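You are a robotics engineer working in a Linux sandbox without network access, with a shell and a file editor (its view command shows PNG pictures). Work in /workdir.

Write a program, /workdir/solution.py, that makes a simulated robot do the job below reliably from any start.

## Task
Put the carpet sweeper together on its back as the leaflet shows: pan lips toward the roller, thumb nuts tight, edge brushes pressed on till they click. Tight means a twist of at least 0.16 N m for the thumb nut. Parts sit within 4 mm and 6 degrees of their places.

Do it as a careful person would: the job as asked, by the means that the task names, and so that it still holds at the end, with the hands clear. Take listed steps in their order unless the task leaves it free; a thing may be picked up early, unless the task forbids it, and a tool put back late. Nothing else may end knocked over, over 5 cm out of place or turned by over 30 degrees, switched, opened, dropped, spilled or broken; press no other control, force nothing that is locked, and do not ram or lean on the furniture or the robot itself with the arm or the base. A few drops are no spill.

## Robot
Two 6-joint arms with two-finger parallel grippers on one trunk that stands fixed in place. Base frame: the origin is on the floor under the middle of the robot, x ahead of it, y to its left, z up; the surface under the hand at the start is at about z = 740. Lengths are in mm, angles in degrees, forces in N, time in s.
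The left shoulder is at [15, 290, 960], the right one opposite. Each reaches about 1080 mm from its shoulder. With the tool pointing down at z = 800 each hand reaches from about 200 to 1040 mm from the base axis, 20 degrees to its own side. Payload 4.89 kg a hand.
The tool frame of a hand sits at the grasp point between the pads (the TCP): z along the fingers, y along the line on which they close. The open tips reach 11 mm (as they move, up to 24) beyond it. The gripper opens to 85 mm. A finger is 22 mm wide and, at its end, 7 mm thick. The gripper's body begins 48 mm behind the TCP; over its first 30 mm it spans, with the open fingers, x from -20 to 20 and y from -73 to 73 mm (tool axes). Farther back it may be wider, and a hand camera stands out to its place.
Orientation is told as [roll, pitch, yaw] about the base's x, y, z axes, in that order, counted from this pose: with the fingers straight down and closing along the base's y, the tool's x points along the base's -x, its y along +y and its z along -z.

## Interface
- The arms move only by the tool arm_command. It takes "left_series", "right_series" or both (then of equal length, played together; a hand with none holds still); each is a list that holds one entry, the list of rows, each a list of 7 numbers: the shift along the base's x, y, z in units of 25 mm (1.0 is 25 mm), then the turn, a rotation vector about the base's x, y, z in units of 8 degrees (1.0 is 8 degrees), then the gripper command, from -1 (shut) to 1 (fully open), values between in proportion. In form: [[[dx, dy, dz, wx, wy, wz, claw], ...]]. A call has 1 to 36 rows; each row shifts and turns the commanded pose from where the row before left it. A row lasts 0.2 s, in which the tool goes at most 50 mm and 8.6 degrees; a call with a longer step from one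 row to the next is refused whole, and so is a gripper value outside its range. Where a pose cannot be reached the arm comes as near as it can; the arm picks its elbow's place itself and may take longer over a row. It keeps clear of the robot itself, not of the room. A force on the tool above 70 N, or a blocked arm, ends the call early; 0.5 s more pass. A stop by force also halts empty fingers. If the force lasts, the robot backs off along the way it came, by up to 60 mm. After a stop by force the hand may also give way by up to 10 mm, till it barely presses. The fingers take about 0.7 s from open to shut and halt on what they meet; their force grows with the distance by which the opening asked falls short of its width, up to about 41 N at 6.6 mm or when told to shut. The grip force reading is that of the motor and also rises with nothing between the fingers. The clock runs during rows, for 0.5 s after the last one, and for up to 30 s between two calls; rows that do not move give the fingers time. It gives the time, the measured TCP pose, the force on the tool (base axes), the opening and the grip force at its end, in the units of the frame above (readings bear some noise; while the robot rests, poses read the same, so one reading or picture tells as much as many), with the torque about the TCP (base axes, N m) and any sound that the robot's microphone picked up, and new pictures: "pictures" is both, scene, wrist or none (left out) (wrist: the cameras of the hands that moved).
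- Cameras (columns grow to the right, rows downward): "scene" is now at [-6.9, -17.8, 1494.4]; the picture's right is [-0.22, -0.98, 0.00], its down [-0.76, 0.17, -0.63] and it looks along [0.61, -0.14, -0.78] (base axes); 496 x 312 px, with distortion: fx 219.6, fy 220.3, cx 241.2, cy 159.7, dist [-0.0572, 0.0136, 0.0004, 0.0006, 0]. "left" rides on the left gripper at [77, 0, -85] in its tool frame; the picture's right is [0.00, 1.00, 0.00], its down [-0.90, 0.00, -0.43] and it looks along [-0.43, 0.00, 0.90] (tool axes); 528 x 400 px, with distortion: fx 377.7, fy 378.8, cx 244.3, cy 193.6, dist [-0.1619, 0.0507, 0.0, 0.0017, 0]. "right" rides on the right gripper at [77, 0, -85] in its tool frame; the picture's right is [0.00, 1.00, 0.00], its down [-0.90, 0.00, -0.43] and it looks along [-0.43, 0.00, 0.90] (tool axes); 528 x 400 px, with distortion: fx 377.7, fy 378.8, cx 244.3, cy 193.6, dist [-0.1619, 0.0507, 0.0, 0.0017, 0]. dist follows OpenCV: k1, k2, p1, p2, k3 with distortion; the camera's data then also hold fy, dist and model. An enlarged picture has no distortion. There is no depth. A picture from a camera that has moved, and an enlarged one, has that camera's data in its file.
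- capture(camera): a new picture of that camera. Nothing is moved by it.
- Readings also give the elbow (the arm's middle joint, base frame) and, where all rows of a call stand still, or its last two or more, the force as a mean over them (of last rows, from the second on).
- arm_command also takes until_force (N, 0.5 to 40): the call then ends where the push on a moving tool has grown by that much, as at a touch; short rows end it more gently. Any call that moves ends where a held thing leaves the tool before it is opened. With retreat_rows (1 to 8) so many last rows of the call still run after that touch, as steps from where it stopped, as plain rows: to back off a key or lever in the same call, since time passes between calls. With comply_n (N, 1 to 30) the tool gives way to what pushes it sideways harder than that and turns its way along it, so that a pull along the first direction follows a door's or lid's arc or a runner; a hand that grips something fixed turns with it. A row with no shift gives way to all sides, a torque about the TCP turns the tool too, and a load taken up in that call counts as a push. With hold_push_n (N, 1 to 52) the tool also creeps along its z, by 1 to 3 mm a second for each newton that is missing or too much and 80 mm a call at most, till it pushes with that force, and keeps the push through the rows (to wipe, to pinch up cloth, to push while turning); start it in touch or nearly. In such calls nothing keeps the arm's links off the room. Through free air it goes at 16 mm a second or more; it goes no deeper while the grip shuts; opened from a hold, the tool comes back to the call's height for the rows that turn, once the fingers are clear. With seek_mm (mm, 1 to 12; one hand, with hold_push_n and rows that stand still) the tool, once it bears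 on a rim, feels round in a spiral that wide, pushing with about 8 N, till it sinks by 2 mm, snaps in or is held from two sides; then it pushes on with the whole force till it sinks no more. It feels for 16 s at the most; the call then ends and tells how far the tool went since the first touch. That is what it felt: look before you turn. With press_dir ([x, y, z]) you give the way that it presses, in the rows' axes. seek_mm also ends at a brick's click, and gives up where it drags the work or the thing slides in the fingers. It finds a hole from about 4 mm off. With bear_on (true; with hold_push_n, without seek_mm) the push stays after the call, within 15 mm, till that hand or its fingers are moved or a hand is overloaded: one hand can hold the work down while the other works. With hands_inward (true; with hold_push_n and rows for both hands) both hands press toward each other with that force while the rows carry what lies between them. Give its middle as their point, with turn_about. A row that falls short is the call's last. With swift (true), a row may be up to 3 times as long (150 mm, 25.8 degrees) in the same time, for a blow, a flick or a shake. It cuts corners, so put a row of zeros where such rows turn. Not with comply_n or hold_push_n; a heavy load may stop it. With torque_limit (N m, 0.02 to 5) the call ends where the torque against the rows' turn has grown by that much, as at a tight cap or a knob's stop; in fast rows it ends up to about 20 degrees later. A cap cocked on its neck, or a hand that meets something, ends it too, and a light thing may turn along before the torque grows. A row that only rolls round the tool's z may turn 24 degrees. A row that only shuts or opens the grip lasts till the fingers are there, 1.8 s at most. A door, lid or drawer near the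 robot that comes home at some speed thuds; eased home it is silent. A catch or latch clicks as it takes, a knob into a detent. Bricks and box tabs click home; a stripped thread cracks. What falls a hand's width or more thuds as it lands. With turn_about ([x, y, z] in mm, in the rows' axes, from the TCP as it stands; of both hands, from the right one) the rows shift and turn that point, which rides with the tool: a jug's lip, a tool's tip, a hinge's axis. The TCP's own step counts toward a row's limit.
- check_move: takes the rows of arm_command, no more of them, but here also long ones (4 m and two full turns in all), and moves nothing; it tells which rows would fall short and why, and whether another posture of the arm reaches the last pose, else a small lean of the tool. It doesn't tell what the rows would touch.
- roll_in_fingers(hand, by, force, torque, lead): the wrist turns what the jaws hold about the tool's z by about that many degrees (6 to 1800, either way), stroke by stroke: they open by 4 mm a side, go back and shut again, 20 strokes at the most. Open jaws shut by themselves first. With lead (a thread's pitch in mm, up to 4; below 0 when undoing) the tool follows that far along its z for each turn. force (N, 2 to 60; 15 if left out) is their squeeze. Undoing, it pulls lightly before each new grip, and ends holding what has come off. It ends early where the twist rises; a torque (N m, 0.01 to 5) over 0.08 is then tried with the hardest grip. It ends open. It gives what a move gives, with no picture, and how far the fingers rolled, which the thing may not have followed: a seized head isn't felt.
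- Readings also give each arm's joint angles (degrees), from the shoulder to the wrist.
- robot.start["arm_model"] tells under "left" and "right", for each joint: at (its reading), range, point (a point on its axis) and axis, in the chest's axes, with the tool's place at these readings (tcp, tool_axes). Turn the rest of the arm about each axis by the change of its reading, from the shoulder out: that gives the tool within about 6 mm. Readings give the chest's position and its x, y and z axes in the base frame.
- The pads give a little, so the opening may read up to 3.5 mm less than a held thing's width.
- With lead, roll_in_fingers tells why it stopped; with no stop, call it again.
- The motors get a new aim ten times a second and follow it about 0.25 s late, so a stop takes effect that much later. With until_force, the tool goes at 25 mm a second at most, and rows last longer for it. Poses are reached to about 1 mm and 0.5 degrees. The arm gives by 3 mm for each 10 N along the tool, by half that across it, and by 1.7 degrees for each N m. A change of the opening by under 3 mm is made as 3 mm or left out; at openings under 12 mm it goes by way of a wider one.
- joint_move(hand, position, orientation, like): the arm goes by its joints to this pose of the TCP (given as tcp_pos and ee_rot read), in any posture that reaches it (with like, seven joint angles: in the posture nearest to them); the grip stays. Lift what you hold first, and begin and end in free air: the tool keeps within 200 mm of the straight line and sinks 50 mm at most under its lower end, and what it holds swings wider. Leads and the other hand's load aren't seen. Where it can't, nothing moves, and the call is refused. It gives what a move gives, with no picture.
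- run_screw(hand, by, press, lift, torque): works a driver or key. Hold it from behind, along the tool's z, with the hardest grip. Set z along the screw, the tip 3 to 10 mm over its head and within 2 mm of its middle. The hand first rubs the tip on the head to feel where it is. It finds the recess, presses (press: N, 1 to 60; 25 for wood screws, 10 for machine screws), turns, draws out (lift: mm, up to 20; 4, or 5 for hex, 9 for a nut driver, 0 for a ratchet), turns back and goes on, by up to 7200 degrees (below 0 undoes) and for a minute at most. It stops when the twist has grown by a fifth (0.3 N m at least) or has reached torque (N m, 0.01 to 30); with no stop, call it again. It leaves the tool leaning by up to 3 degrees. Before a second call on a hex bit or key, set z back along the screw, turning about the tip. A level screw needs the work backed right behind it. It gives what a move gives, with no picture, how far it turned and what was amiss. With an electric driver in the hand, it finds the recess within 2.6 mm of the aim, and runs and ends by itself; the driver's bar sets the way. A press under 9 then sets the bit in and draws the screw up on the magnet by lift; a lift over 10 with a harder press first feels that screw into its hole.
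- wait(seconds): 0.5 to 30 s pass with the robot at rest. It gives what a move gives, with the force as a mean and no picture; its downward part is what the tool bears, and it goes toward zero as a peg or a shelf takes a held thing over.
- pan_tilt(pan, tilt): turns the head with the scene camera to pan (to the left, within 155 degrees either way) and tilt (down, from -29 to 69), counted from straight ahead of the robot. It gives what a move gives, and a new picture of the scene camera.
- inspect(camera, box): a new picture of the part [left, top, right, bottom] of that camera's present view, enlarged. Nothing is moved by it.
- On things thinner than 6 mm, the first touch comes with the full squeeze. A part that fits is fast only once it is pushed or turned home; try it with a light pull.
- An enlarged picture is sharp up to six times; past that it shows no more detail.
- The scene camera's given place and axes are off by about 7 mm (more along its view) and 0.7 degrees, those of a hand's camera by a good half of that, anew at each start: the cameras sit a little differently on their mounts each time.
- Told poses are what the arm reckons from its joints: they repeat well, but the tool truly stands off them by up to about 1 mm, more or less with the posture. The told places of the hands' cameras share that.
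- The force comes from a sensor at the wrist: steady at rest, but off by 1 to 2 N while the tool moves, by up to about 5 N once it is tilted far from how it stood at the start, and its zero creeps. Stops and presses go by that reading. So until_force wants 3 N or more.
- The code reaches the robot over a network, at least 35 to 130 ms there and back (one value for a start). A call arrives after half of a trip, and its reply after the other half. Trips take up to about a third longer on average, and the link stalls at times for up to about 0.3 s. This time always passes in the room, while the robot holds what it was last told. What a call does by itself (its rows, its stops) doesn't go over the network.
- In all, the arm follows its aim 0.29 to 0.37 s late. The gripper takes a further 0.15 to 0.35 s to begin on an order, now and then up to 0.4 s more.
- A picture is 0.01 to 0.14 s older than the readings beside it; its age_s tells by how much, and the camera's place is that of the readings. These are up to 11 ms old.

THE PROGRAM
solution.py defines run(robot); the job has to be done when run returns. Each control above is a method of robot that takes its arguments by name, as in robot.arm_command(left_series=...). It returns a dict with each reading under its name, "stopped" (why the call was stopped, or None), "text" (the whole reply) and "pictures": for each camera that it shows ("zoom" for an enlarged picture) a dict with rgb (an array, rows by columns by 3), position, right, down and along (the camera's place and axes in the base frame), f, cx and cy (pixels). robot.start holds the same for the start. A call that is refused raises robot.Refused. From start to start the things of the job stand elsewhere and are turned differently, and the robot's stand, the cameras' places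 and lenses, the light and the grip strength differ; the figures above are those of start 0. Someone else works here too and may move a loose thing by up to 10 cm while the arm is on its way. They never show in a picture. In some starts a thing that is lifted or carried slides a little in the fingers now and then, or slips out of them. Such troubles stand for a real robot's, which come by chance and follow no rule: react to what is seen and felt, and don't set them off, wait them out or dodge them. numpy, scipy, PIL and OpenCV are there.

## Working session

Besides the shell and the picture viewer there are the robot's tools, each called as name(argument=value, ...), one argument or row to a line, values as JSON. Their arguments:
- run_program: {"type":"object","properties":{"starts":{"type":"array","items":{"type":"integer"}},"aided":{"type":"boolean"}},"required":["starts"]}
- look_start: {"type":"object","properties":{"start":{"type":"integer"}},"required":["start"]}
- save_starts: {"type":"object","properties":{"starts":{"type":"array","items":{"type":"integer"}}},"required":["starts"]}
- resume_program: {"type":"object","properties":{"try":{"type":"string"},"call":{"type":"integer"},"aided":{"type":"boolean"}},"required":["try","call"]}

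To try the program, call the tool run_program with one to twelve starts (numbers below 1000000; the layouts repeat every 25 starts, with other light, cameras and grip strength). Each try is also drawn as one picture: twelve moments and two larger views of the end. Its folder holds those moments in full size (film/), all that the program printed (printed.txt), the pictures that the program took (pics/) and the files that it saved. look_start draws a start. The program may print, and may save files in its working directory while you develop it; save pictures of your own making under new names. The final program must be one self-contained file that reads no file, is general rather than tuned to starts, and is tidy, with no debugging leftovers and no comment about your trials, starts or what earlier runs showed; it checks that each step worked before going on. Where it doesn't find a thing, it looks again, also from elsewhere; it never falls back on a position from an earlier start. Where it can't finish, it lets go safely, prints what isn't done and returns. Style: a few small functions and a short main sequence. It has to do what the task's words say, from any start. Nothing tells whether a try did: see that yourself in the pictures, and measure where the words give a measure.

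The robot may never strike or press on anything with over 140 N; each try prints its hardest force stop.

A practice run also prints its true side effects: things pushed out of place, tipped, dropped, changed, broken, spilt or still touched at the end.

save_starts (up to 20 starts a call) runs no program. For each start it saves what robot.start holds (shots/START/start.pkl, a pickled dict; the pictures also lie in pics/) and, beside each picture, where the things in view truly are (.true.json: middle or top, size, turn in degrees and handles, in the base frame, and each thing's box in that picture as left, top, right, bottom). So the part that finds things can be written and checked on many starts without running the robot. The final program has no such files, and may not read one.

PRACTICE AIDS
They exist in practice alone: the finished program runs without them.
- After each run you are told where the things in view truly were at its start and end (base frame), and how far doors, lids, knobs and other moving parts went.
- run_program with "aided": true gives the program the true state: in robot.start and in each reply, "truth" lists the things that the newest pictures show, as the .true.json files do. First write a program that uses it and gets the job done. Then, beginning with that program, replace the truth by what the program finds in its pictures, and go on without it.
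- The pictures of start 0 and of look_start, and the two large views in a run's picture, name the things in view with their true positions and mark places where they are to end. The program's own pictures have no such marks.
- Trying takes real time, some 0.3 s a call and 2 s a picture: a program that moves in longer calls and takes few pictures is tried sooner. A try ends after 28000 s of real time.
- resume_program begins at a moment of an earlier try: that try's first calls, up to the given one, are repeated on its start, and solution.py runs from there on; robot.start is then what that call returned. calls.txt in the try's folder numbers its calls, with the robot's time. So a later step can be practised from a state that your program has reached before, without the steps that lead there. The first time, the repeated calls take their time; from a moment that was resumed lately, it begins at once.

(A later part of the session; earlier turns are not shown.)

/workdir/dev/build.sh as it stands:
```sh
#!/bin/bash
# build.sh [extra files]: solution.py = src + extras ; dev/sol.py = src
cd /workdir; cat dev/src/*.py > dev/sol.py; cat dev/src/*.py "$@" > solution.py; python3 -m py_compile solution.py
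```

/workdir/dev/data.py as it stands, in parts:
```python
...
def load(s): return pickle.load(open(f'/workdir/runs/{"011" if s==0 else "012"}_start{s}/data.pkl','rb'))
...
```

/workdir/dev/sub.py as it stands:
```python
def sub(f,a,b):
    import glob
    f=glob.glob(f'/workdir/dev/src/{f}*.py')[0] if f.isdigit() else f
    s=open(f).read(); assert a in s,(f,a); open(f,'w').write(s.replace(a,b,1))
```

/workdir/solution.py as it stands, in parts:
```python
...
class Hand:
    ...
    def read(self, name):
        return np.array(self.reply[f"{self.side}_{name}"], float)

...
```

run_program(
  starts=[103,105,106,108,109,110,112,114,115,116,118,119],
  aided=true,
)

```text
start 103: the program ran to its end; ended at 1634 s after 573 calls; force stops 0; side effects: none; picture: runs/029_start103/film.png
truly, at the start (base frame, mm): dust pan middle [728.0, -113.0, 769.0], turned -78.0 degrees; dust pan middle [638.0, -132.0, 769.0], turned -78.0 degrees; brush roller middle [548.0, -147.0, 780.0], turned -78.0 degrees; sweeper wheel middle [583.0, 531.0, 780.0], turned -78.0 degrees; sweeper wheel middle [604.0, 434.0, 780.0], turned -78.0 degrees; sweeper wheel middle [500.0, 513.0, 780.0], turned -78.0 degrees; sweeper wheel middle [521.0, 415.0, 780.0], turned -78.0 degrees; axle cover middle [422.0, 445.0, 760.0], turned 12.0 degrees; axle cover middle [344.0, 427.0, 760.0], turned 12.0 degrees; wiper strip middle [471.0, -169.0, 767.0], turned -78.0 degrees; thumb nut middle [435.0, 277.0, 755.0], turned -134.0 degrees; thumb nut middle [564.0, 369.0, 755.0], turned -128.0 degrees; thumb nut middle [516.0, 357.0, 755.0], turned 114.0 degrees; thumb nut middle [312.0, 296.0, 751.0], turned -81.0 degrees; edge brush middle [423.0, -48.0, 763.0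], turned -16.0 degrees; edge brush middle [453.0, 159.0, 763.0], turned 101.0 degrees
truly, at the end (base frame, mm): dust pan middle [529.0, 151.0, 773.0], turned 102.0 degrees; dust pan middle [648.0, 178.0, 773.0], turned -78.0 degrees; brush roller middle [589.0, 164.0, 783.0], turned -78.0 degrees; sweeper wheel middle [602.0, 273.0, 783.0], turned -78.0 degrees; sweeper wheel middle [576.0, 57.0, 783.0], turned -78.0 degrees; sweeper wheel middle [532.0, 257.0, 783.0], turned -77.0 degrees; sweeper wheel middle [646.0, 72.0, 783.0], turned -77.0 degrees; axle cover middle [567.0, 265.0, 794.0], turned 102.0 degrees; axle cover middle [611.0, 64.0, 794.0], turned -78.0 degrees; wiper strip middle [682.0, 185.0, 791.0], turned -78.0 degrees; thumb nut middle [649.0, 284.0, 802.0], turned -159.0 degrees; thumb nut middle [693.0, 82.0, 802.0], turned -101.0 degrees; thumb nut middle [529.0, 46.0, 802.0], turned 40.0 degrees; thumb nut middle [485.0, 248.0, 802.0], turned -35.0 degrees; edge brush middle [664.0, 30.0, 795.0], turned 75.0 degrees; edge brush middle [515.0, 300.0, 795.0], turned -168.0 degrees
The sweeper is put together.
fitted 18 mishaps 0 real 5926

start 105: the program ran to its end; ended at 1632 s after 608 calls; force stops 0; side effects: none; picture: runs/029_start105/film.png
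truly, at the start (base frame, mm): dust pan middle [764.0, -246.0, 766.0], turned -11.0 degrees; dust pan middle [590.0, -252.0, 769.0], turned -91.0 degrees; brush roller middle [500.0, -245.0, 780.0], turned -91.0 degrees; sweeper wheel middle [695.0, 405.0, 780.0], turned -91.0 degrees; sweeper wheel middle [693.0, 305.0, 780.0], turned -91.0 degrees; sweeper wheel middle [611.0, 407.0, 780.0], turned -91.0 degrees; sweeper wheel middle [608.0, 307.0, 780.0], turned -91.0 degrees; axle cover middle [519.0, 360.0, 760.0], turned -1.0 degrees; axle cover middle [439.0, 362.0, 760.0], turned -1.0 degrees; wiper strip middle [419.0, -248.0, 767.0], turned -91.0 degrees; thumb nut middle [691.0, 231.0, 755.0], turned -85.0 degrees; thumb nut middle [465.0, 225.0, 755.0], turned 87.0 degrees; thumb nut middle [483.0, 143.0, 755.0], turned 103.0 degrees; thumb nut middle [385.0, 287.0, 752.0], turned 167.0 degrees; edge brush middle [389.0, -99.0, 763.0], turned -179.0 degrees; edge brush middle [382.0, -182.0, 763.0], turned -75.0 degrees
truly, at the end (base frame, mm): dust pan middle [554.0, 50.0, 773.0], turned 89.0 degrees; dust pan middle [675.0, 46.0, 773.0], turned -92.0 degrees; brush roller middle [615.0, 47.0, 783.0], turned -92.0 degrees; sweeper wheel middle [654.0, 149.0, 783.0], turned -92.0 degrees; sweeper wheel middle [647.0, -56.0, 783.0], turned -92.0 degrees; sweeper wheel middle [582.0, 151.0, 783.0], turned -92.0 degrees; sweeper wheel middle [575.0, -55.0, 783.0], turned -92.0 degrees; axle cover middle [618.0, 150.0, 794.0], turned 88.0 degrees; axle cover middle [612.0, -55.0, 794.0], turned 88.0 degrees; wiper strip middle [709.0, 45.0, 791.0], turned -92.0 degrees; thumb nut middle [528.0, -53.0, 802.0], turned -173.0 degrees; thumb nut middle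 [696.0, -57.0, 802.0], turned 75.0 degrees; thumb nut middle [701.0, 149.0, 802.0], turned 105.0 degrees; thumb nut middle [533.0, 153.0, 802.0], turned 148.0 degrees; edge brush middle [655.0, -101.0, 795.0], turned -90.0 degrees; edge brush middle [567.0, -99.0, 795.0], turned -170.0 degrees
The sweeper is put together.
fitted 18 mishaps 1 real 6169

start 106: the program ran to its end; ended at 1634 s after 608 calls; force stops 0; side effects: none; picture: runs/029_start106/film.png
truly, at the start (base frame, mm): dust pan middle [789.0, -332.0, 766.0], turned 16.0 degrees; dust pan middle [610.0, -323.0, 769.0], turned -87.0 degrees; brush roller middle [519.0, -323.0, 780.0], turned -87.0 degrees; sweeper wheel middle [663.0, 341.0, 780.0], turned -87.0 degrees; sweeper wheel middle [669.0, 241.0, 780.0], turned -87.0 degrees; sweeper wheel middle [579.0, 336.0, 780.0], turned -87.0 degrees; sweeper wheel middle [584.0, 237.0, 780.0], turned -87.0 degrees; axle cover middle [491.0, 282.0, 760.0], turned 3.0 degrees; axle cover middle [411.0, 277.0, 760.0], turned 3.0 degrees; wiper strip middle [439.0, -332.0, 767.0], turned -87.0 degrees; thumb nut middle [358.0, 143.0, 746.0], turned -60.0 degrees; thumb nut middle [476.0, 116.0, 755.0], turned 16.0 degrees; thumb nut middle [432.0, 99.0, 755.0], turned 1.0 degrees; thumb nut middle [409.0, 55.0, 755.0], turned -91.0 degrees; edge brush middle [394.0, -7.0, 763.0], turned 43.0 degrees; edge brush middle [472.0, -57.0, 763.0], turned 132.0 degrees
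truly, at the end (base frame, mm): dust pan middle [551.0, -25.0, 773.0], turned 93.0 degrees; dust pan middle [671.0, -18.0, 773.0], turned -87.0 degrees; brush roller middle [611.0, -22.0, 783.0], turned -87.0 degrees; sweeper wheel middle [581.0, -126.0, 783.0], turned -87.0 degrees; sweeper wheel middle [652.0, -123.0, 783.0], turned -87.0 degrees; sweeper wheel middle [569.0, 80.0, 783.0], turned -87.0 degrees; sweeper wheel middle [642.0, 83.0, 783.0], turned -87.0 degrees; axle cover middle [616.0, -124.0, 794.0], turned 93.0 degrees; axle cover middle [606.0, 81.0, 794.0], turned 93.0 degrees; wiper strip middle [706.0, -17.0, 791.0], turned -87.0 degrees; thumb nut middle [700.0, -120.0, 802.0], turned -73.0 degrees; thumb nut middle [532.0, -129.0, 802.0], turned 15.0 degrees; thumb nut middle [522.0, 77.0, 802.0], turned -26.0 degrees; thumb nut middle [689.0, 85.0, 802.0], turned -132.0 degrees; edge brush middle [575.0, -172.0, 795.0], turned 135.0 degrees; edge brush middle [559.0, 124.0, 795.0], turned -134.0 degrees
The sweeper is put together.
fitted 18 mishaps 2 real 5778

start 108: the program ran to its end; ended at 1693 s after 606 calls; force stops 0; side effects: none; picture: runs/029_start108/film.png
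truly, at the start (base frame, mm): dust pan middle [860.0, -475.0, 767.0], turned 147.0 degrees; dust pan middle [699.0, -428.0, 769.0], turned -99.0 degrees; brush roller middle [610.0, -409.0, 780.0], turned -99.0 degrees; sweeper wheel middle [891.0, 210.0, 780.0], turned -99.0 degrees; sweeper wheel middle [875.0, 111.0, 780.0], turned -99.0 degrees; sweeper wheel middle [807.0, 223.0, 780.0], turned -99.0 degrees; sweeper wheel middle [791.0, 124.0, 780.0], turned -99.0 degrees; axle cover middle [710.0, 188.0, 760.0], turned -9.0 degrees; axle cover middle [631.0, 200.0, 760.0], turned -9.0 degrees; wiper strip middle [530.0, -402.0, 767.0], turned -99.0 degrees; thumb nut middle [653.0, 55.0, 755.0], turned -99.0 degrees; thumb nut middle [839.0, 45.0, 755.0], turned -65.0 degrees; thumb nut middle [782.0, 74.0, 755.0], turned 128.0 degrees; thumb nut middle [595.0, 83.0, 755.0], turned 62.0 degrees; edge brush middle [516.0, -128.0, 752.0], turned 47.0 degrees; edge brush middle [520.0, -269.0, 763.0], turned -42.0 degrees
truly, at the end (base frame, mm): dust pan middle [822.0, -145.0, 773.0], turned -99.0 degrees; dust pan middle [703.0, -125.0, 773.0], turned 81.0 degrees; brush roller middle [762.0, -135.0, 783.0], turned -99.0 degrees; sweeper wheel middle [711.0, -231.0, 783.0], turned -100.0 degrees; sweeper wheel middle [814.0, -40.0, 783.0], turned -99.0 degrees; sweeper wheel middle [743.0, -28.0, 783.0], turned -99.0 degrees; sweeper wheel middle [781.0, -242.0, 783.0], turned -98.0 degrees; axle cover middle [779.0, -34.0, 794.0], turned 81.0 degrees; axle cover middle [747.0, -237.0, 794.0], turned -99.0 degrees; wiper strip middle [856.0, -150.0, 791.0], turned -99.0 degrees; thumb nut middle [663.0, -224.0, 802.0], turned -135.0 degrees; thumb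 nut middle [861.0, -46.0, 802.0], turned -15.0 degrees; thumb nut middle [695.0, -20.0, 802.0], turned 28.0 degrees; thumb nut middle [829.0, -250.0, 802.0], turned 47.0 degrees; edge brush middle [742.0, 18.0, 795.0], turned 13.0 degrees; edge brush middle [783.0, -288.0, 795.0], turned 50.0 degrees
The sweeper is put together.
fitted 18 mishaps 1 real 6069

start 109: the program ran to its end; ended at 1568 s after 533 calls; force stops 0; side effects: none; picture: runs/029_start109/film.png
truly, at the start (base frame, mm): dust pan middle [818.0, -301.0, 769.0], turned 82.0 degrees; dust pan middle [681.0, -271.0, 769.0], turned -89.0 degrees; brush roller middle [590.0, -268.0, 780.0], turned -89.0 degrees; sweeper wheel middle [755.0, 391.0, 780.0], turned -89.0 degrees; sweeper wheel middle [758.0, 291.0, 780.0], turned -89.0 degrees; sweeper wheel middle [670.0, 389.0, 780.0], turned -89.0 degrees; sweeper wheel middle [673.0, 289.0, 780.0], turned -89.0 degrees; axle cover middle [581.0, 337.0, 760.0], turned 1.0 degrees; axle cover middle [501.0, 336.0, 760.0], turned 1.0 degrees; wiper strip middle [510.0, -274.0, 767.0], turned -89.0 degrees; thumb nut middle [732.0, 224.0, 755.0], turned -124.0 degrees; thumb nut middle [444.0, 271.0, 746.0], turned 32.0 degrees; thumb nut middle [516.0, 195.0, 755.0], turned -155.0 degrees; thumb nut middle [472.0, 118.0, 755.0], turned -54.0 degrees; edge brush middle [517.0, 16.0, 763.0], turned -106.0 degrees; edge brush middle [449.0, -185.0, 752.0], turned -100.0 degrees
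truly, at the end (base frame, mm): dust pan middle [629.0, 28.0, 773.0], turned 91.0 degrees; dust pan middle [753.0, 31.0, 773.0], turned -89.0 degrees; brush roller middle [691.0, 29.0, 783.0], turned -89.0 degrees; sweeper wheel middle [657.0, -75.0, 783.0], turned -89.0 degrees; sweeper wheel middle [729.0, -72.0, 783.0], turned -89.0 degrees; sweeper wheel middle [653.0, 132.0, 783.0], turned -89.0 degrees; sweeper wheel middle [725.0, 133.0, 783.0], turned -89.0 degrees; axle cover middle [693.0, -73.0, 794.0], turned 91.0 degrees; axle cover middle [689.0, 132.0, 794.0], turned 91.0 degrees; wiper strip middle [786.0, 31.0, 791.0], turned -89.0 degrees; thumb nut middle [605.0, 131.0, 802.0], turned 133.0 degrees; thumb nut middle [773.0, 134.0, 802.0], turned -159.0 degrees; thumb nut middle [609.0, -75.0, 802.0], turned -63.0 degrees; edge brush middle [650.0, -119.0, 795.0], turned -46.0 degrees; edge brush middle [738.0, -117.0, 795.0], turned -66.0 degrees; edge brush middle [732.0, 179.0, 795.0], turned -57.0 degrees
The sweeper is put together.
fitted 18 mishaps 0 real 5838

start 110: the program ran to its end; ended at 1757 s after 603 calls; force stops 0; side effects: none; picture: runs/029_start110/film.png
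truly, at the start (base frame, mm): dust pan middle [689.0, -437.0, 769.0], turned 74.0 degrees; dust pan middle [572.0, -390.0, 769.0], turned -94.0 degrees; brush roller middle [482.0, -379.0, 780.0], turned -94.0 degrees; sweeper wheel middle [708.0, 262.0, 780.0], turned -94.0 degrees; sweeper wheel middle [701.0, 162.0, 780.0], turned -94.0 degrees; sweeper wheel middle [624.0, 268.0, 780.0], turned -94.0 degrees; sweeper wheel middle [616.0, 168.0, 780.0], turned -94.0 degrees; axle cover middle [530.0, 225.0, 760.0], turned -4.0 degrees; axle cover middle [450.0, 230.0, 760.0], turned -4.0 degrees; wiper strip middle [401.0, -378.0, 767.0], turned -94.0 degrees; thumb nut middle [607.0, 113.0, 755.0], turned 78.0 degrees; thumb nut middle [397.0, 15.0, 755.0], turned 26.0 degrees; thumb nut middle [419.0, 76.0, 755.0], turned 86.0 degrees; thumb nut middle [386.0, 120.0, 746.0], turned -167.0 degrees; edge brush middle [477.0, -98.0, 763.0], turned -32.0 degrees; edge brush middle [336.0, -355.0, 752.0], turned -110.0 degrees
truly, at the end (base frame, mm): dust pan middle [549.0, -88.0, 773.0], turned 86.0 degrees; dust pan middle [672.0, -96.0, 773.0], turned -94.0 degrees; brush roller middle [610.0, -92.0, 783.0], turned -94.0 degrees; sweeper wheel middle [567.0, -192.0, 783.0], turned -94.0 degrees; sweeper wheel middle [654.0, 8.0, 783.0], turned -94.0 degrees; sweeper wheel middle [582.0, 13.0, 783.0], turned -94.0 degrees; sweeper wheel middle [639.0, -196.0, 783.0], turned -94.0 degrees; axle cover middle [603.0, -194.0, 794.0], turned -94.0 degrees; axle cover middle [618.0, 11.0, 794.0], turned 86.0 degrees; wiper strip middle [705.0, -98.0, 791.0], turned -94.0 degrees; thumb nut middle [519.0, -189.0, 802.0], turned 7.0 degrees; thumb nut middle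 [687.0, -201.0, 802.0], turned 2.0 degrees; thumb nut middle [534.0, 17.0, 802.0], turned 81.0 degrees; thumb nut middle [701.0, 5.0, 802.0], turned -165.0 degrees; edge brush middle [556.0, -236.0, 795.0], turned 59.0 degrees; edge brush middle [577.0, 59.0, 795.0], turned 107.0 degrees
The sweeper is put together.
fitted 18 mishaps 1 real 5928

start 112: the program ran to its end; ended at 1566 s after 541 calls; force stops 0; side effects: none; picture: runs/029_start112/film.png
truly, at the start (base frame, mm): dust pan middle [878.0, -181.0, 768.0], turned 130.0 degrees; dust pan middle [721.0, -153.0, 769.0], turned -80.0 degrees; brush roller middle [631.0, -164.0, 780.0], turned -80.0 degrees; sweeper wheel middle [695.0, 512.0, 780.0], turned -80.0 degrees; sweeper wheel middle [712.0, 414.0, 780.0], turned -80.0 degrees; sweeper wheel middle [611.0, 498.0, 780.0], turned -80.0 degrees; sweeper wheel middle [628.0, 399.0, 780.0], turned -80.0 degrees; axle cover middle [530.0, 433.0, 760.0], turned 10.0 degrees; axle cover middle [452.0, 419.0, 760.0], turned 10.0 degrees; wiper strip middle [553.0, -183.0, 767.0], turned -80.0 degrees; thumb nut middle [696.0, 338.0, 755.0], turned 7.0 degrees; thumb nut middle [536.0, 252.0, 755.0], turned -163.0 degrees; thumb nut middle [397.0, 421.0, 751.0], turned 174.0 degrees; thumb nut middle [439.0, 193.0, 752.0], turned -44.0 degrees; edge brush middle [538.0, 184.0, 763.0], turned -11.0 degrees; edge brush middle [489.0, -5.0, 763.0], turned 51.0 degrees
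truly, at the end (base frame, mm): dust pan middle [625.0, 135.0, 773.0], turned 100.0 degrees; dust pan middle [745.0, 156.0, 773.0], turned -80.0 degrees; brush roller middle [685.0, 145.0, 783.0], turned -80.0 degrees; sweeper wheel middle [739.0, 51.0, 783.0], turned -80.0 degrees; sweeper wheel middle [668.0, 39.0, 783.0], turned -80.0 degrees; sweeper wheel middle [632.0, 241.0, 783.0], turned -80.0 degrees; sweeper wheel middle [703.0, 254.0, 783.0], turned -80.0 degrees; axle cover middle [704.0, 45.0, 794.0], turned -80.0 degrees; axle cover middle [667.0, 248.0, 794.0], turned -80.0 degrees; wiper strip middle [779.0, 162.0, 791.0], turned -80.0 degrees; thumb nut middle [621.0, 30.0, 802.0], turned -96.0 degrees; thumb nut middle [585.0, 233.0, 802.0], turned -178.0 degrees; thumb nut middle [750.0, 262.0, 802.0], turned 161.0 degrees; edge brush middle [616.0, 284.0, 795.0], turned 81.0 degrees; edge brush middle [668.0, -8.0, 795.0], turned 143.0 degrees; edge brush middle [703.0, 299.0, 795.0], turned -50.0 degrees
The sweeper is put together.
fitted 18 mishaps 0 real 5322

start 114: the program ran to its end; ended at 1653 s after 588 calls; force stops 0; side effects: none; picture: runs/029_start114/film.png
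truly, at the start (base frame, mm): dust pan middle [748.0, -363.0, 768.0], turned 55.0 degrees; dust pan middle [599.0, -343.0, 769.0], turned -90.0 degrees; brush roller middle [509.0, -339.0, 780.0], turned -90.0 degrees; sweeper wheel middle [685.0, 317.0, 780.0], turned -90.0 degrees; sweeper wheel middle [685.0, 217.0, 780.0], turned -90.0 degrees; sweeper wheel middle [600.0, 317.0, 780.0], turned -90.0 degrees; sweeper wheel middle [600.0, 217.0, 780.0], turned -90.0 degrees; axle cover middle [510.0, 266.0, 760.0], turned 0.0 degrees; axle cover middle [430.0, 265.0, 760.0], turned 0.0 degrees; wiper strip middle [429.0, -345.0, 767.0], turned -90.0 degrees; thumb nut middle [475.0, 126.0, 755.0], turned -90.0 degrees; thumb nut middle [697.0, 146.0, 755.0], turned -106.0 degrees; thumb nut middle [373.0, 116.0, 751.0], turned -94.0 degrees; thumb nut middle [418.0, 43.0, 755.0], turned -123.0 degrees; edge brush middle [412.0, -20.0, 763.0], turned 143.0 degrees; edge brush middle [491.0, -113.0, 763.0], turned 82.0 degrees
truly, at the end (base frame, mm): dust pan middle [553.0, -43.0, 773.0], turned 91.0 degrees; dust pan middle [675.0, -42.0, 773.0], turned -90.0 degrees; brush roller middle [614.0, -42.0, 783.0], turned -90.0 degrees; sweeper wheel middle [578.0, 60.0, 783.0], turned -90.0 degrees; sweeper wheel middle [650.0, 60.0, 783.0], turned -90.0 degrees; sweeper wheel middle [579.0, -146.0, 783.0], turned -89.0 degrees; sweeper wheel middle [651.0, -146.0, 783.0], turned -89.0 degrees; axle cover middle [615.0, 60.0, 794.0], turned 90.0 degrees; axle cover middle [615.0, -146.0, 794.0], turned -90.0 degrees; wiper strip middle [709.0, -43.0, 791.0], turned -90.0 degrees; thumb nut middle [699.0, -145.0, 802.0], turned -151.0 degrees; thumb nut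 middle [531.0, -146.0, 802.0], turned -173.0 degrees; thumb nut middle [530.0, 60.0, 802.0], turned 142.0 degrees; thumb nut middle [698.0, 61.0, 802.0], turned -128.0 degrees; edge brush middle [571.0, -191.0, 795.0], turned 81.0 degrees; edge brush middle [659.0, -191.0, 795.0], turned 167.0 degrees
The sweeper is put together.
fitted 18 mishaps 1 real 6092

start 115: the program ran to its end; ended at 1594 s after 569 calls; force stops 0; side effects: none; picture: runs/029_start115/film.png
truly, at the start (base frame, mm): dust pan middle [768.0, -483.0, 766.0], turned 131.0 degrees; dust pan middle [586.0, -439.0, 769.0], turned -93.0 degrees; brush roller middle [496.0, -428.0, 780.0], turned -93.0 degrees; sweeper wheel middle [713.0, 215.0, 780.0], turned -93.0 degrees; sweeper wheel middle [707.0, 115.0, 780.0], turned -93.0 degrees; sweeper wheel middle [628.0, 220.0, 780.0], turned -93.0 degrees; sweeper wheel middle [622.0, 120.0, 780.0], turned -93.0 degrees; axle cover middle [535.0, 175.0, 760.0], turned -3.0 degrees; axle cover middle [455.0, 180.0, 760.0], turned -3.0 degrees; wiper strip middle [415.0, -429.0, 767.0], turned -93.0 degrees; thumb nut middle [705.0, 54.0, 755.0], turned 97.0 degrees; thumb nut middle [395.0, 52.0, 751.0], turned -77.0 degrees; thumb nut middle [390.0, -39.0, 751.0], turned 149.0 degrees; thumb nut middle [402.0, 195.0, 751.0], turned 132.0 degrees; edge brush middle [373.0, -138.0, 752.0], turned -98.0 degrees; edge brush middle [475.0, -126.0, 763.0], turned -39.0 degrees
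truly, at the end (base frame, mm): dust pan middle [559.0, -137.0, 773.0], turned 86.0 degrees; dust pan middle [680.0, -144.0, 773.0], turned -94.0 degrees; brush roller middle [619.0, -140.0, 783.0], turned -94.0 degrees; sweeper wheel middle [589.0, -35.0, 783.0], turned -94.0 degrees; sweeper wheel middle [661.0, -40.0, 783.0], turned -94.0 degrees; sweeper wheel middle [578.0, -241.0, 783.0], turned -94.0 degrees; sweeper wheel middle [649.0, -246.0, 783.0], turned -94.0 degrees; axle cover middle [627.0, -38.0, 794.0], turned 86.0 degrees; axle cover middle [614.0, -243.0, 794.0], turned -94.0 degrees; wiper strip middle [714.0, -146.0, 791.0], turned -94.0 degrees; thumb nut middle [697.0, -248.0, 802.0], turned 22.0 degrees; thumb nut middle [529.0, -237.0, 802.0], turned -38.0 degrees; thumb nut middle [710.0, -42.0, 802.0], turned 144.0 degrees; thumb nut middle [542.0, -32.0, 802.0], turned 71.0 degrees; edge brush middle [566.0, -285.0, 795.0], turned -26.0 degrees; edge brush middle [673.0, 5.0, 795.0], turned 53.0 degrees
The sweeper is put together.
fitted 18 mishaps 0 real 5711

start 116: the program ran to its end; ended at 1610 s after 578 calls; force stops 0; side effects: none; picture: runs/029_start116/film.png
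truly, at the start (base frame, mm): dust pan middle [870.0, -137.0, 768.0], turned 118.0 degrees; dust pan middle [723.0, -137.0, 769.0], turned -78.0 degrees; brush roller middle [633.0, -152.0, 780.0], turned -78.0 degrees; sweeper wheel middle [668.0, 526.0, 780.0], turned -78.0 degrees; sweeper wheel middle [690.0, 429.0, 780.0], turned -78.0 degrees; sweeper wheel middle [585.0, 508.0, 780.0], turned -78.0 degrees; sweeper wheel middle [607.0, 410.0, 780.0], turned -78.0 degrees; axle cover middle [507.0, 440.0, 760.0], turned 12.0 degrees; axle cover middle [429.0, 422.0, 760.0], turned 12.0 degrees; wiper strip middle [556.0, -174.0, 767.0], turned -78.0 degrees; thumb nut middle [416.0, 207.0, 746.0], turned -48.0 degrees; thumb nut middle [506.0, 225.0, 755.0], turned -98.0 degrees; thumb nut middle [559.0, 323.0, 755.0], turned -79.0 degrees; thumb nut middle [453.0, 279.0, 755.0], turned -93.0 degrees; edge brush middle [565.0, 58.0, 763.0], turned 26.0 degrees; edge brush middle [493.0, -161.0, 752.0], turned -82.0 degrees
truly, at the end (base frame, mm): dust pan middle [614.0, 146.0, 773.0], turned 103.0 degrees; dust pan middle [733.0, 172.0, 773.0], turned -77.0 degrees; brush roller middle [674.0, 159.0, 783.0], turned -78.0 degrees; sweeper wheel middle [661.0, 51.0, 783.0], turned -78.0 degrees; sweeper wheel middle [731.0, 67.0, 783.0], turned -77.0 degrees; sweeper wheel middle [617.0, 252.0, 783.0], turned -77.0 degrees; sweeper wheel middle [687.0, 268.0, 783.0], turned -77.0 degrees; axle cover middle [695.0, 59.0, 794.0], turned 102.0 degrees; axle cover middle [651.0, 259.0, 794.0], turned 102.0 degrees; wiper strip middle [767.0, 180.0, 791.0], turned -78.0 degrees; thumb nut middle [778.0, 77.0, 802.0], turned -54.0 degrees; thumb nut middle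 [614.0, 40.0, 802.0], turned -160.0 degrees; thumb nut middle [570.0, 241.0, 802.0], turned -17.0 degrees; thumb nut middle [733.0, 278.0, 802.0], turned -108.0 degrees; edge brush middle [599.0, 294.0, 795.0], turned 117.0 degrees; edge brush middle [685.0, 313.0, 795.0], turned -12.0 degrees
The sweeper is put together.
fitted 18 mishaps 0 real 6056

start 118: the program ran to its end; ended at 1650 s after 544 calls; force stops 0; side effects: none; picture: runs/029_start118/film.png
truly, at the start (base frame, mm): dust pan middle [646.0, -524.0, 767.0], turned 150.0 degrees; dust pan middle [505.0, -436.0, 769.0], turned -102.0 degrees; brush roller middle [418.0, -412.0, 780.0], turned -102.0 degrees; sweeper wheel middle [734.0, 189.0, 780.0], turned -102.0 degrees; sweeper wheel middle [713.0, 91.0, 780.0], turned -102.0 degrees; sweeper wheel middle [651.0, 207.0, 780.0], turned -102.0 degrees; sweeper wheel middle [630.0, 109.0, 780.0], turned -102.0 degrees; axle cover middle [552.0, 178.0, 760.0], turned -12.0 degrees; axle cover middle [474.0, 195.0, 760.0], turned -12.0 degrees; wiper strip middle [338.0, -400.0, 767.0], turned -102.0 degrees; thumb nut middle [613.0, 51.0, 755.0], turned -56.0 degrees; thumb nut middle [505.0, 64.0, 755.0], turned 106.0 degrees; thumb nut middle [416.0, 178.0, 751.0], turned 173.0 degrees; thumb nut middle [388.0, 80.0, 751.0], turned -110.0 degrees; edge brush middle [451.0, -87.0, 763.0], turned 46.0 degrees; edge brush middle [332.0, -251.0, 763.0], turned 152.0 degrees
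truly, at the end (base frame, mm): dust pan middle [525.0, -135.0, 773.0], turned 77.0 degrees; dust pan middle [646.0, -161.0, 773.0], turned -103.0 degrees; brush roller middle [585.0, -148.0, 783.0], turned -103.0 degrees; sweeper wheel middle [643.0, -56.0, 783.0], turned -103.0 degrees; sweeper wheel middle [598.0, -256.0, 783.0], turned -102.0 degrees; sweeper wheel middle [573.0, -40.0, 783.0], turned -103.0 degrees; sweeper wheel middle [528.0, -241.0, 783.0], turned -103.0 degrees; axle cover middle [564.0, -248.0, 794.0], turned 77.0 degrees; axle cover middle [607.0, -47.0, 794.0], turned 77.0 degrees; wiper strip middle [678.0, -169.0, 791.0], turned -103.0 degrees; thumb nut middle [645.0, -267.0, 802.0], turned 166.0 degrees; thumb nut middle [690.0, -65.0, 802.0], turned 32.0 degrees; thumb nut middle [481.0, -230.0, 802.0], turned 162.0 degrees; thumb nut middle [526.0, -29.0, 802.0], turned -95.0 degrees; edge brush middle [510.0, -283.0, 795.0], turned 136.0 degrees; edge brush middle [575.0, 6.0, 795.0], turned -118.0 degrees
The sweeper is put together.
fitted 18 mishaps 0 real 6001

start 119: the program ran to its end; ended at 1570 s after 581 calls; force stops 0; side effects: none; picture: runs/029_start119/film.png
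truly, at the start (base frame, mm): dust pan middle [872.0, -303.0, 767.0], turned -21.0 degrees; dust pan middle [712.0, -271.0, 769.0], turned -86.0 degrees; brush roller middle [621.0, -273.0, 780.0], turned -86.0 degrees; sweeper wheel middle [750.0, 394.0, 780.0], turned -86.0 degrees; sweeper wheel middle [758.0, 294.0, 780.0], turned -86.0 degrees; sweeper wheel middle [665.0, 387.0, 780.0], turned -86.0 degrees; sweeper wheel middle [673.0, 288.0, 780.0], turned -86.0 degrees; axle cover middle [579.0, 331.0, 760.0], turned 4.0 degrees; axle cover middle [499.0, 324.0, 760.0], turned 4.0 degrees; wiper strip middle [541.0, -284.0, 767.0], turned -86.0 degrees; thumb nut middle [465.0, 20.0, 746.0], turned -53.0 degrees; thumb nut middle [442.0, 358.0, 751.0], turned 71.0 degrees; thumb nut middle [564.0, 131.0, 755.0], turned 174.0 degrees; thumb nut middle [451.0, 211.0, 746.0], turned 19.0 degrees; edge brush middle [515.0, -33.0, 763.0], turned -157.0 degrees; edge brush middle [500.0, -195.0, 763.0], turned 16.0 degrees
truly, at the end (base frame, mm): dust pan middle [645.0, 24.0, 773.0], turned 94.0 degrees; dust pan middle [766.0, 33.0, 773.0], turned -86.0 degrees; brush roller middle [706.0, 28.0, 783.0], turned -86.0 degrees; sweeper wheel middle [662.0, 129.0, 783.0], turned -86.0 degrees; sweeper wheel middle [734.0, 135.0, 783.0], turned -86.0 degrees; sweeper wheel middle [749.0, -70.0, 783.0], turned -86.0 degrees; sweeper wheel middle [677.0, -76.0, 783.0], turned -86.0 degrees; axle cover middle [714.0, -73.0, 794.0], turned 94.0 degrees; axle cover middle [697.0, 132.0, 794.0], turned -85.0 degrees; wiper strip middle [800.0, 36.0, 791.0], turned -86.0 degrees; thumb nut middle [629.0, -80.0, 802.0], turned -76.0 degrees; thumb nut middle [614.0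, 125.0, 802.0], turned 54.0 degrees; thumb nut middle [797.0, -67.0, 802.0], turned 160.0 degrees; thumb nut middle [781.0, 138.0, 802.0], turned 25.0 degrees; edge brush middle [673.0, -122.0, 795.0], turned -72.0 degrees; edge brush middle [738.0, 180.0, 795.0], turned 109.0 degrees
The sweeper is put together.
fitted 18 mishaps 0 real 5712
```

```bash
cd /workdir; for r in runs/029*; do grep -B2 -A0 "MISHAP" $r/log.txt | cut -c1-210 | sed "s|^|$(basename $r) |"; done; grep -h "torque asked" runs/029_start103/log.txt | cut -c1-330; grep -h -i "snap\|click" runs/029_start103/log.txt | cut -c1-250
```

```text
029_start105 1439/493   took edge brush w 27.60
029_start105 1442/494       * r the held thing left the tool [-151 -236 27 -0.2 0.1 -0.1] w 0.00 F [-1.3 -0.8 -1.5]
029_start105 1442/494   MISHAP stopped in row 11 (right hand): the held thing left the tool right [-151 -236 27 -0.2 0.1 -0.1] w 0.00
029_start106 96/50   took dust pan w 55.90
029_start106 100/52       * r the held thing left the tool [39.5 -83.4 90.3 -0.1 -0.2 -90.1] w 0.00 F [-0.1 -0.4 -0.6]
029_start106 100/52   MISHAP stopped in row 7 (right hand): the held thing left the tool; right [39.5 -83.4 90.3 -0.1 -0.2 -90.1] w 0.00
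029_start106 --
029_start106 1103/384   took thumb nut w 22.70
029_start106 1106/386       * l the held thing left the tool [-84.6 102.9 61 -0.3 0.1 -0.2] w 0.00 F [-0.2 -0.9 -0.3]
029_start106 1106/386   MISHAP stopped in row 4 (left hand): the held thing left the tool;  left [-84.6 102.9 61 -0.3 0.1 -0.2] w 0.00
029_start108 131/68       * r touch [-15.7 -306.7 15.1 -0.1 12 -89.7] w 68.00 F [-0.6 0.5 0.1]
029_start108 132/69       * r touch [-15.4 -306.8 14.9 0.2 11.9 -89.7] w 68.00 F [-0.6 0.7 -0.1]
029_start108 132/69   MISHAP something is in the fingers' way right [-15.4 -306.8 14.9 0.2 11.9 -89.7] w 68.00
029_start110 1459/451   took edge brush w 26.40
029_start110 1466/453       * r heard: thud | the held thing left the tool [-175.3 -150 90.9 0.3 -14.3 12.8] w 0.00 F [1.5 -0.3 2.3]
029_start110 1466/453   MISHAP stopped in row 19 (right hand): the held thing left the tool right [-175.3 -150 90.9 0.3 -14.3 12.8] w 0.00
029_start114 638/272    examine right v75 thumb nut [-195.7 87.3 -33.1] -> ([-194.3 88 -39.1 -0.5 -2.1 26.8]) err[0.9 0.8 -1.7] tilt0
029_start114 638/272  plan Plan(-6,right,thumb nut,part[-194.3 88 -39.1 0 0 0],grasp[0 0 20.8 0 0 0],seat[-84 -103 9 0 0 0])
029_start114 647/275   MISHAP the thumb nut is not between the fingers right [-194 88 -19 0.1 0.1 -0.1] w 0.00
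635/270       * l fingers rolled: 1038.0 | strokes: 8 | stopped: the twist at the wrist rose to the torque asked for [85 -101.9 32.3 0 0.1 -135.3] w 32.30 F [-0.3 -0.1 0.7]
835/304       * l fingers rolled: 1048.0 | strokes: 8 | stopped: the twist at the wrist rose to the torque asked for [-84 -102.9 32.1 -0.4 0.7 -127.7] w 33.10 F [0.1 -0.5 0.6]
1047/341       * l fingers rolled: 52.0 | strokes: 2 | stopped: the twist at the wrist rose to the torque asked for [83 104.6 31.8 0.3 0.1 -13.5] w 32.30 F [0.4 -0.1 0.6]
1300/401       * l fingers rolled: 79.0 | strokes: 3 | stopped: the twist at the wrist rose to the torque asked for [-83.8 103.5 30.6 -0.1 0 -81.9] w 34.60 F [0.3 -0.2 0.6]
1377/440       * r heard: snap [44.4 -148.1 18.9 -0.3 -0.2 90.1] w 28.10 F [-12.3 -7 36.4]
1448/477       * l heard: snap [44.5 149.4 17.4 0.6 -0.1 -89.9] w 28.10 F [-7.1 1 35.4]
1545/526       * r heard: snap [-43.5 -146.5 19.8 -0.2 0 90.2] w 28.50 F [-2 -1.1 19.2]
1614/563       * l heard: snap [-43.3 148.8 18.3 0.3 0 -89.9] w 28.10 F [-8.2 1.4 37.5]
```

View /workdir/runs/029_start110/film.png

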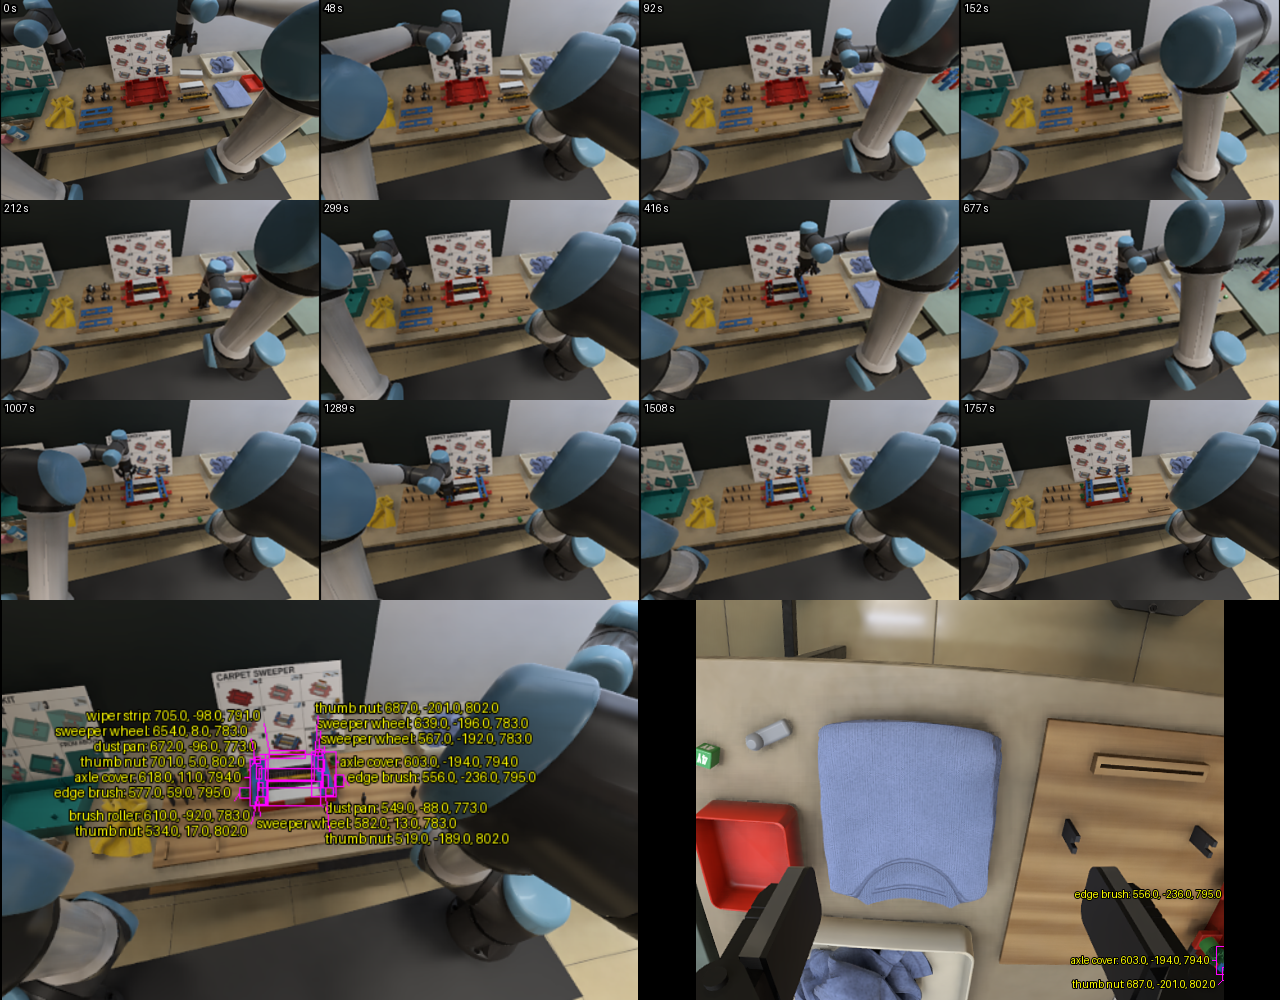

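```bash
cd /workdir && ls runs/029_start106 | head; sed -n 1,3p runs/029_start106/calls.txt | cut -c1-300; sed -n 50,56p runs/029_start106/calls.txt | cut -c1-300; grep -c . runs/029_start106/calls.txt; grep -i "roll_in" runs/029_start106/calls.txt | cut -c1-260; ls runs/029_start106/pics | tail -5; grep -h "left the tool" -A0 runs/029_start106/calls.txt | cut -c1-300; python3 - <<'EOF'
import pickle
d=pickle.load(open('/workdir/runs/029_start106/views/20.pkl','rb')); print(d.keys())
EOF
```

```text
calls.txt
film
film.png
log.txt
pics
printed.txt
solution.py
views
1 3.6 s arm_command
2 5.9 s arm_command
3 6.0 s inspect
50 96.0 s arm_command
51 97.7 s arm_command
52 99.7 s arm_command
53 100.6 s arm_command
54 102.1 s arm_command
55 105.6 s arm_command
56 105.6 s inspect
608
294 578.0 s roll_in_fingers
296 655.9 s roll_in_fingers
329 779.7 s roll_in_fingers
331 848.4 s roll_in_fingers
333 869.6 s roll_in_fingers
366 989.7 s roll_in_fingers
368 1060.1 s roll_in_fingers
370 1078.2 s roll_in_fingers
435 1247.9 s roll_in_fingers
437 1317.2 s roll_in_fingers
439 1334.7 s roll_in_fingers
619_zoom.png
644_zoom.json
644_zoom.png
646_zoom.json
646_zoom.png
dict_keys(['picture', 'frame', 'mount', 'wood', 'measured', 'width', 'truth', 'side'])
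```

```bash
cd /workdir/dev && python3 - <<'EOF'
from sub import sub
sub('80','''        except Mishap:
            by_seat =''','''        except Mishap as mishap:
            print(f"Trying the {kind.name} again: {mishap}")
            by_seat =''')
EOF
cd /workdir && dev/build.sh && awk 'length>125 {print FILENAME":"FNR": "length": "$0}' dev/src/*.py; python3 - <<'EOF'
import ast,re,collections
src=open('/workdir/solution.py').read(); t=ast.parse(src)
loads=collections.Counter(n.id for n in ast.walk(t) if isinstance(n,ast.Name) and isinstance(n.ctx,ast.Load))
loads.update(n.attr for n in ast.walk(t) if isinstance(n,ast.Attribute) and isinstance(n.ctx,ast.Load))
for n in ast.walk(t):
    if isinstance(n,(ast.FunctionDef,ast.ClassDef)) and not loads[n.name]: print('unused def',n.name)
    if isinstance(n,ast.Name) and isinstance(n.ctx,ast.Store) and not loads[n.id] and n.id!='_': print('unused name',n.id,n.lineno)
    if isinstance(n,ast.Attribute) and isinstance(n.ctx,ast.Store) and not loads[n.attr]: print('unused attr',n.attr,n.lineno)
    if isinstance(n,(ast.Import,ast.ImportFrom)):
        for a in n.names:
            if not loads[a.asname or a.name]: print('unused import',a.name)
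    if isinstance(n,ast.FunctionDef):
        l={m.id for m in ast.walk(n) if isinstance(m,ast.Name) and isinstance(m.ctx,ast.Load)}
        for a in n.args.args:
            if a.arg not in l and a.arg!='self': print('unused arg',n.name,a.arg)
        for m in ast.walk(n):
            if isinstance(m,ast.Name) and isinstance(m.ctx,ast.Store) and m.id not in l and m.id!='_': print('unused local',n.name,m.id)
        if n.end_lineno-n.lineno>24: print('long',n.name,n.end_lineno-n.lineno)
print(re.findall(r'.*(?:open\(|pickle|truth|aided|trial runs|print\().*',src))
EOF
```

```text
dev/src/50_parts.py:58: 127:     screen=along(0, lathe((25, -62), (25, 62))), shifts=(0, -30, 30), holder=block((-82, 82), np.r_[-12:13:6], np.r_[-28:9:6]))
dev/src/50_parts.py:82: 131:     [PLATE, *(plate(x, y, 1.5) + [middle * end, 0, 0] for middle, x, y in ((35.9, 26.6, 8.5), (84, 3.4, 3.4)) for end in (1, -1))],
dev/src/50_parts.py:99: 130: LOOKALIKES = {WHEEL: [(ROLLER, CORE * [1.05, 3, 3]), (PAN, LIP)], NUT: [(ROLLER, CORE * [1.03, 1.3, 1.3]), (WIPER, WIPER.box(0))]}
dev/src/50_parts.py:153: 132:     best = least_squares(lambda trial: np.r_[gaps(trial), trial / spread], np.zeros(7), x_scale=spread, loss="soft_l1", max_nfev=12)
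dev/src/50_parts.py:168: 126:         free = np.array([cv2.pointPolygonTest(seen[order], pixel, False) < 0 for pixel in view.pixels(apply(placed, points))])
dev/src/50_parts.py:208: 132:             and any(all(coverage(view, colour, apply(placed, corners)) > 0.45 for colour, corners in kind.faces) for view in views))
dev/src/50_parts.py:224: 128:         found += [fit_mark(kind, [(views[0], blob)] + nearest_patches(kind, views[1:], patches[1:], start), start, kind.freedom)
dev/src/50_parts.py:226: 139:     return sorted(((amiss, placed) for amiss, placed in found if amiss < kind.tolerance and plausible(kind, views[:1], placed)), key=first)
dev/src/50_parts.py:232: 126:     return poses[np.argmax(sum(edge_scores(view, outline_of(kind)(view, inv(view.camera) @ guess), poses) for view in views))]
dev/src/50_parts.py:241: 126:     fits = [fit_mark(kind, nearest_patches(kind, views, patches, guess), guess, freedom) for guess in guesses if all(patches)]
dev/src/50_parts.py:251: 148: NUDGES = np.array([pose(x, y, z, yaw=yaw) for x, y, z, yaw in product(np.arange(-9, 10, 1.5), np.arange(-4.5, 5, 1.5), (-3, 0, 3), (-1.5, 0, 1.5))])
dev/src/50_parts.py:262: 133:         found += [placed @ pose(*lip, roll=roll - numbers(placed)[3]) @ pose(*-lip) for placed in found[:2] for roll in (-11, 0, 11)]
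dev/src/50_parts.py:267: 126:     return [(misfit, placed) for misfit, placed in refine(kind, views, found, kind.freedom) if plausible(kind, views, placed)]
dev/src/60_bench.py:34: 142:         if not self.is_fitted(posture, placed) and all(apart(placed, other) > (21 if posture.round else 30) for other in self.loose[posture]):
dev/src/60_bench.py:54: 139:             found = [(amiss + apart(placed, view.camera) / 300, placed) for view in views for amiss, placed in find_parts(posture, [view])]
dev/src/60_bench.py:61: 141:         others = [posture.solid(placed) for posture, some in self.loose.items() for placed in some if but is None or apart(placed, but) > 18]
dev/src/60_bench.py:69: 131:     for turn in sorted(np.clip([heading - swing, heading + swing], -120, 120), key=lambda yaw: abs(yaw - numbers(hand.pose())[5])):
dev/src/60_bench.py:70: 135:         hand.visit(pose(*placed[:2, 3], max(placed[2, 3], BOARD), yaw=turn) @ pose(min(0, 62 - length / 2), 0, max(85, 0.56 * length)))
dev/src/60_bench.py:82: 134:     (x, y, yaw), share = fit_edges(views, lambda trial: [inv(view.camera) @ guess @ pose(*trial[:2], yaw=trial[2]) for view in views],
dev/src/70_plan.py:35: 140:     finger = np.vstack([block((-11, 0, 11), (gap, gap + 7, gap + 13), tip + np.r_[3:40:9]), block((-16, 16), (gap, gap + 25), (tip + 45,))])
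dev/src/70_plan.py:46: 135:     tips = block(np.linspace(-11.5, 11.5, 7), np.outer((1, -1), kind.width / 2 + np.array([1, 13])).ravel(), (-tip_reach(kind.width),))
dev/src/70_plan.py:51: 134:         grasp = pose(y=y, yaw=spin) @ (point @ pose(shift) if kind.round else pose(shift) @ point) @ pose(z=tip_reach(kind.width) - 4)
dev/src/70_plan.py:113: 129:             same, best = (cheapest(plan_for(hands, clutter, posture, part, seat) for posture, part in zip(POSTURES[kind], poses))
dev/src/80_handle.py:19: 131:             hand.move(pose(*plan.part[:2, 1] * (wide - hand.opening) / 2, 0.3 * max(0, 30 - hand.opening)) @ start, until_force=40)
dev/src/80_handle.py:315: 128:         print(f"Stopped, as {trouble}. Not fitted:", ", ".join(f"{count} x {name}" for name, count in missing.items() if count))
long fit_edges 26
unused def run
unused def __init__
unused def __init__
unused def __post_init__
unused def __init__
['            print(f"Trying the {kind.name} again: {mishap}")', '        print("Nothing is done: the sweeper\'s shell was not found.")', '        print("The sweeper is put together.")', '        print(f"Stopped, as {trouble}. Not fitted:", ", ".join(f"{count} x {name}" for name, count in missing.items() if count))']
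```

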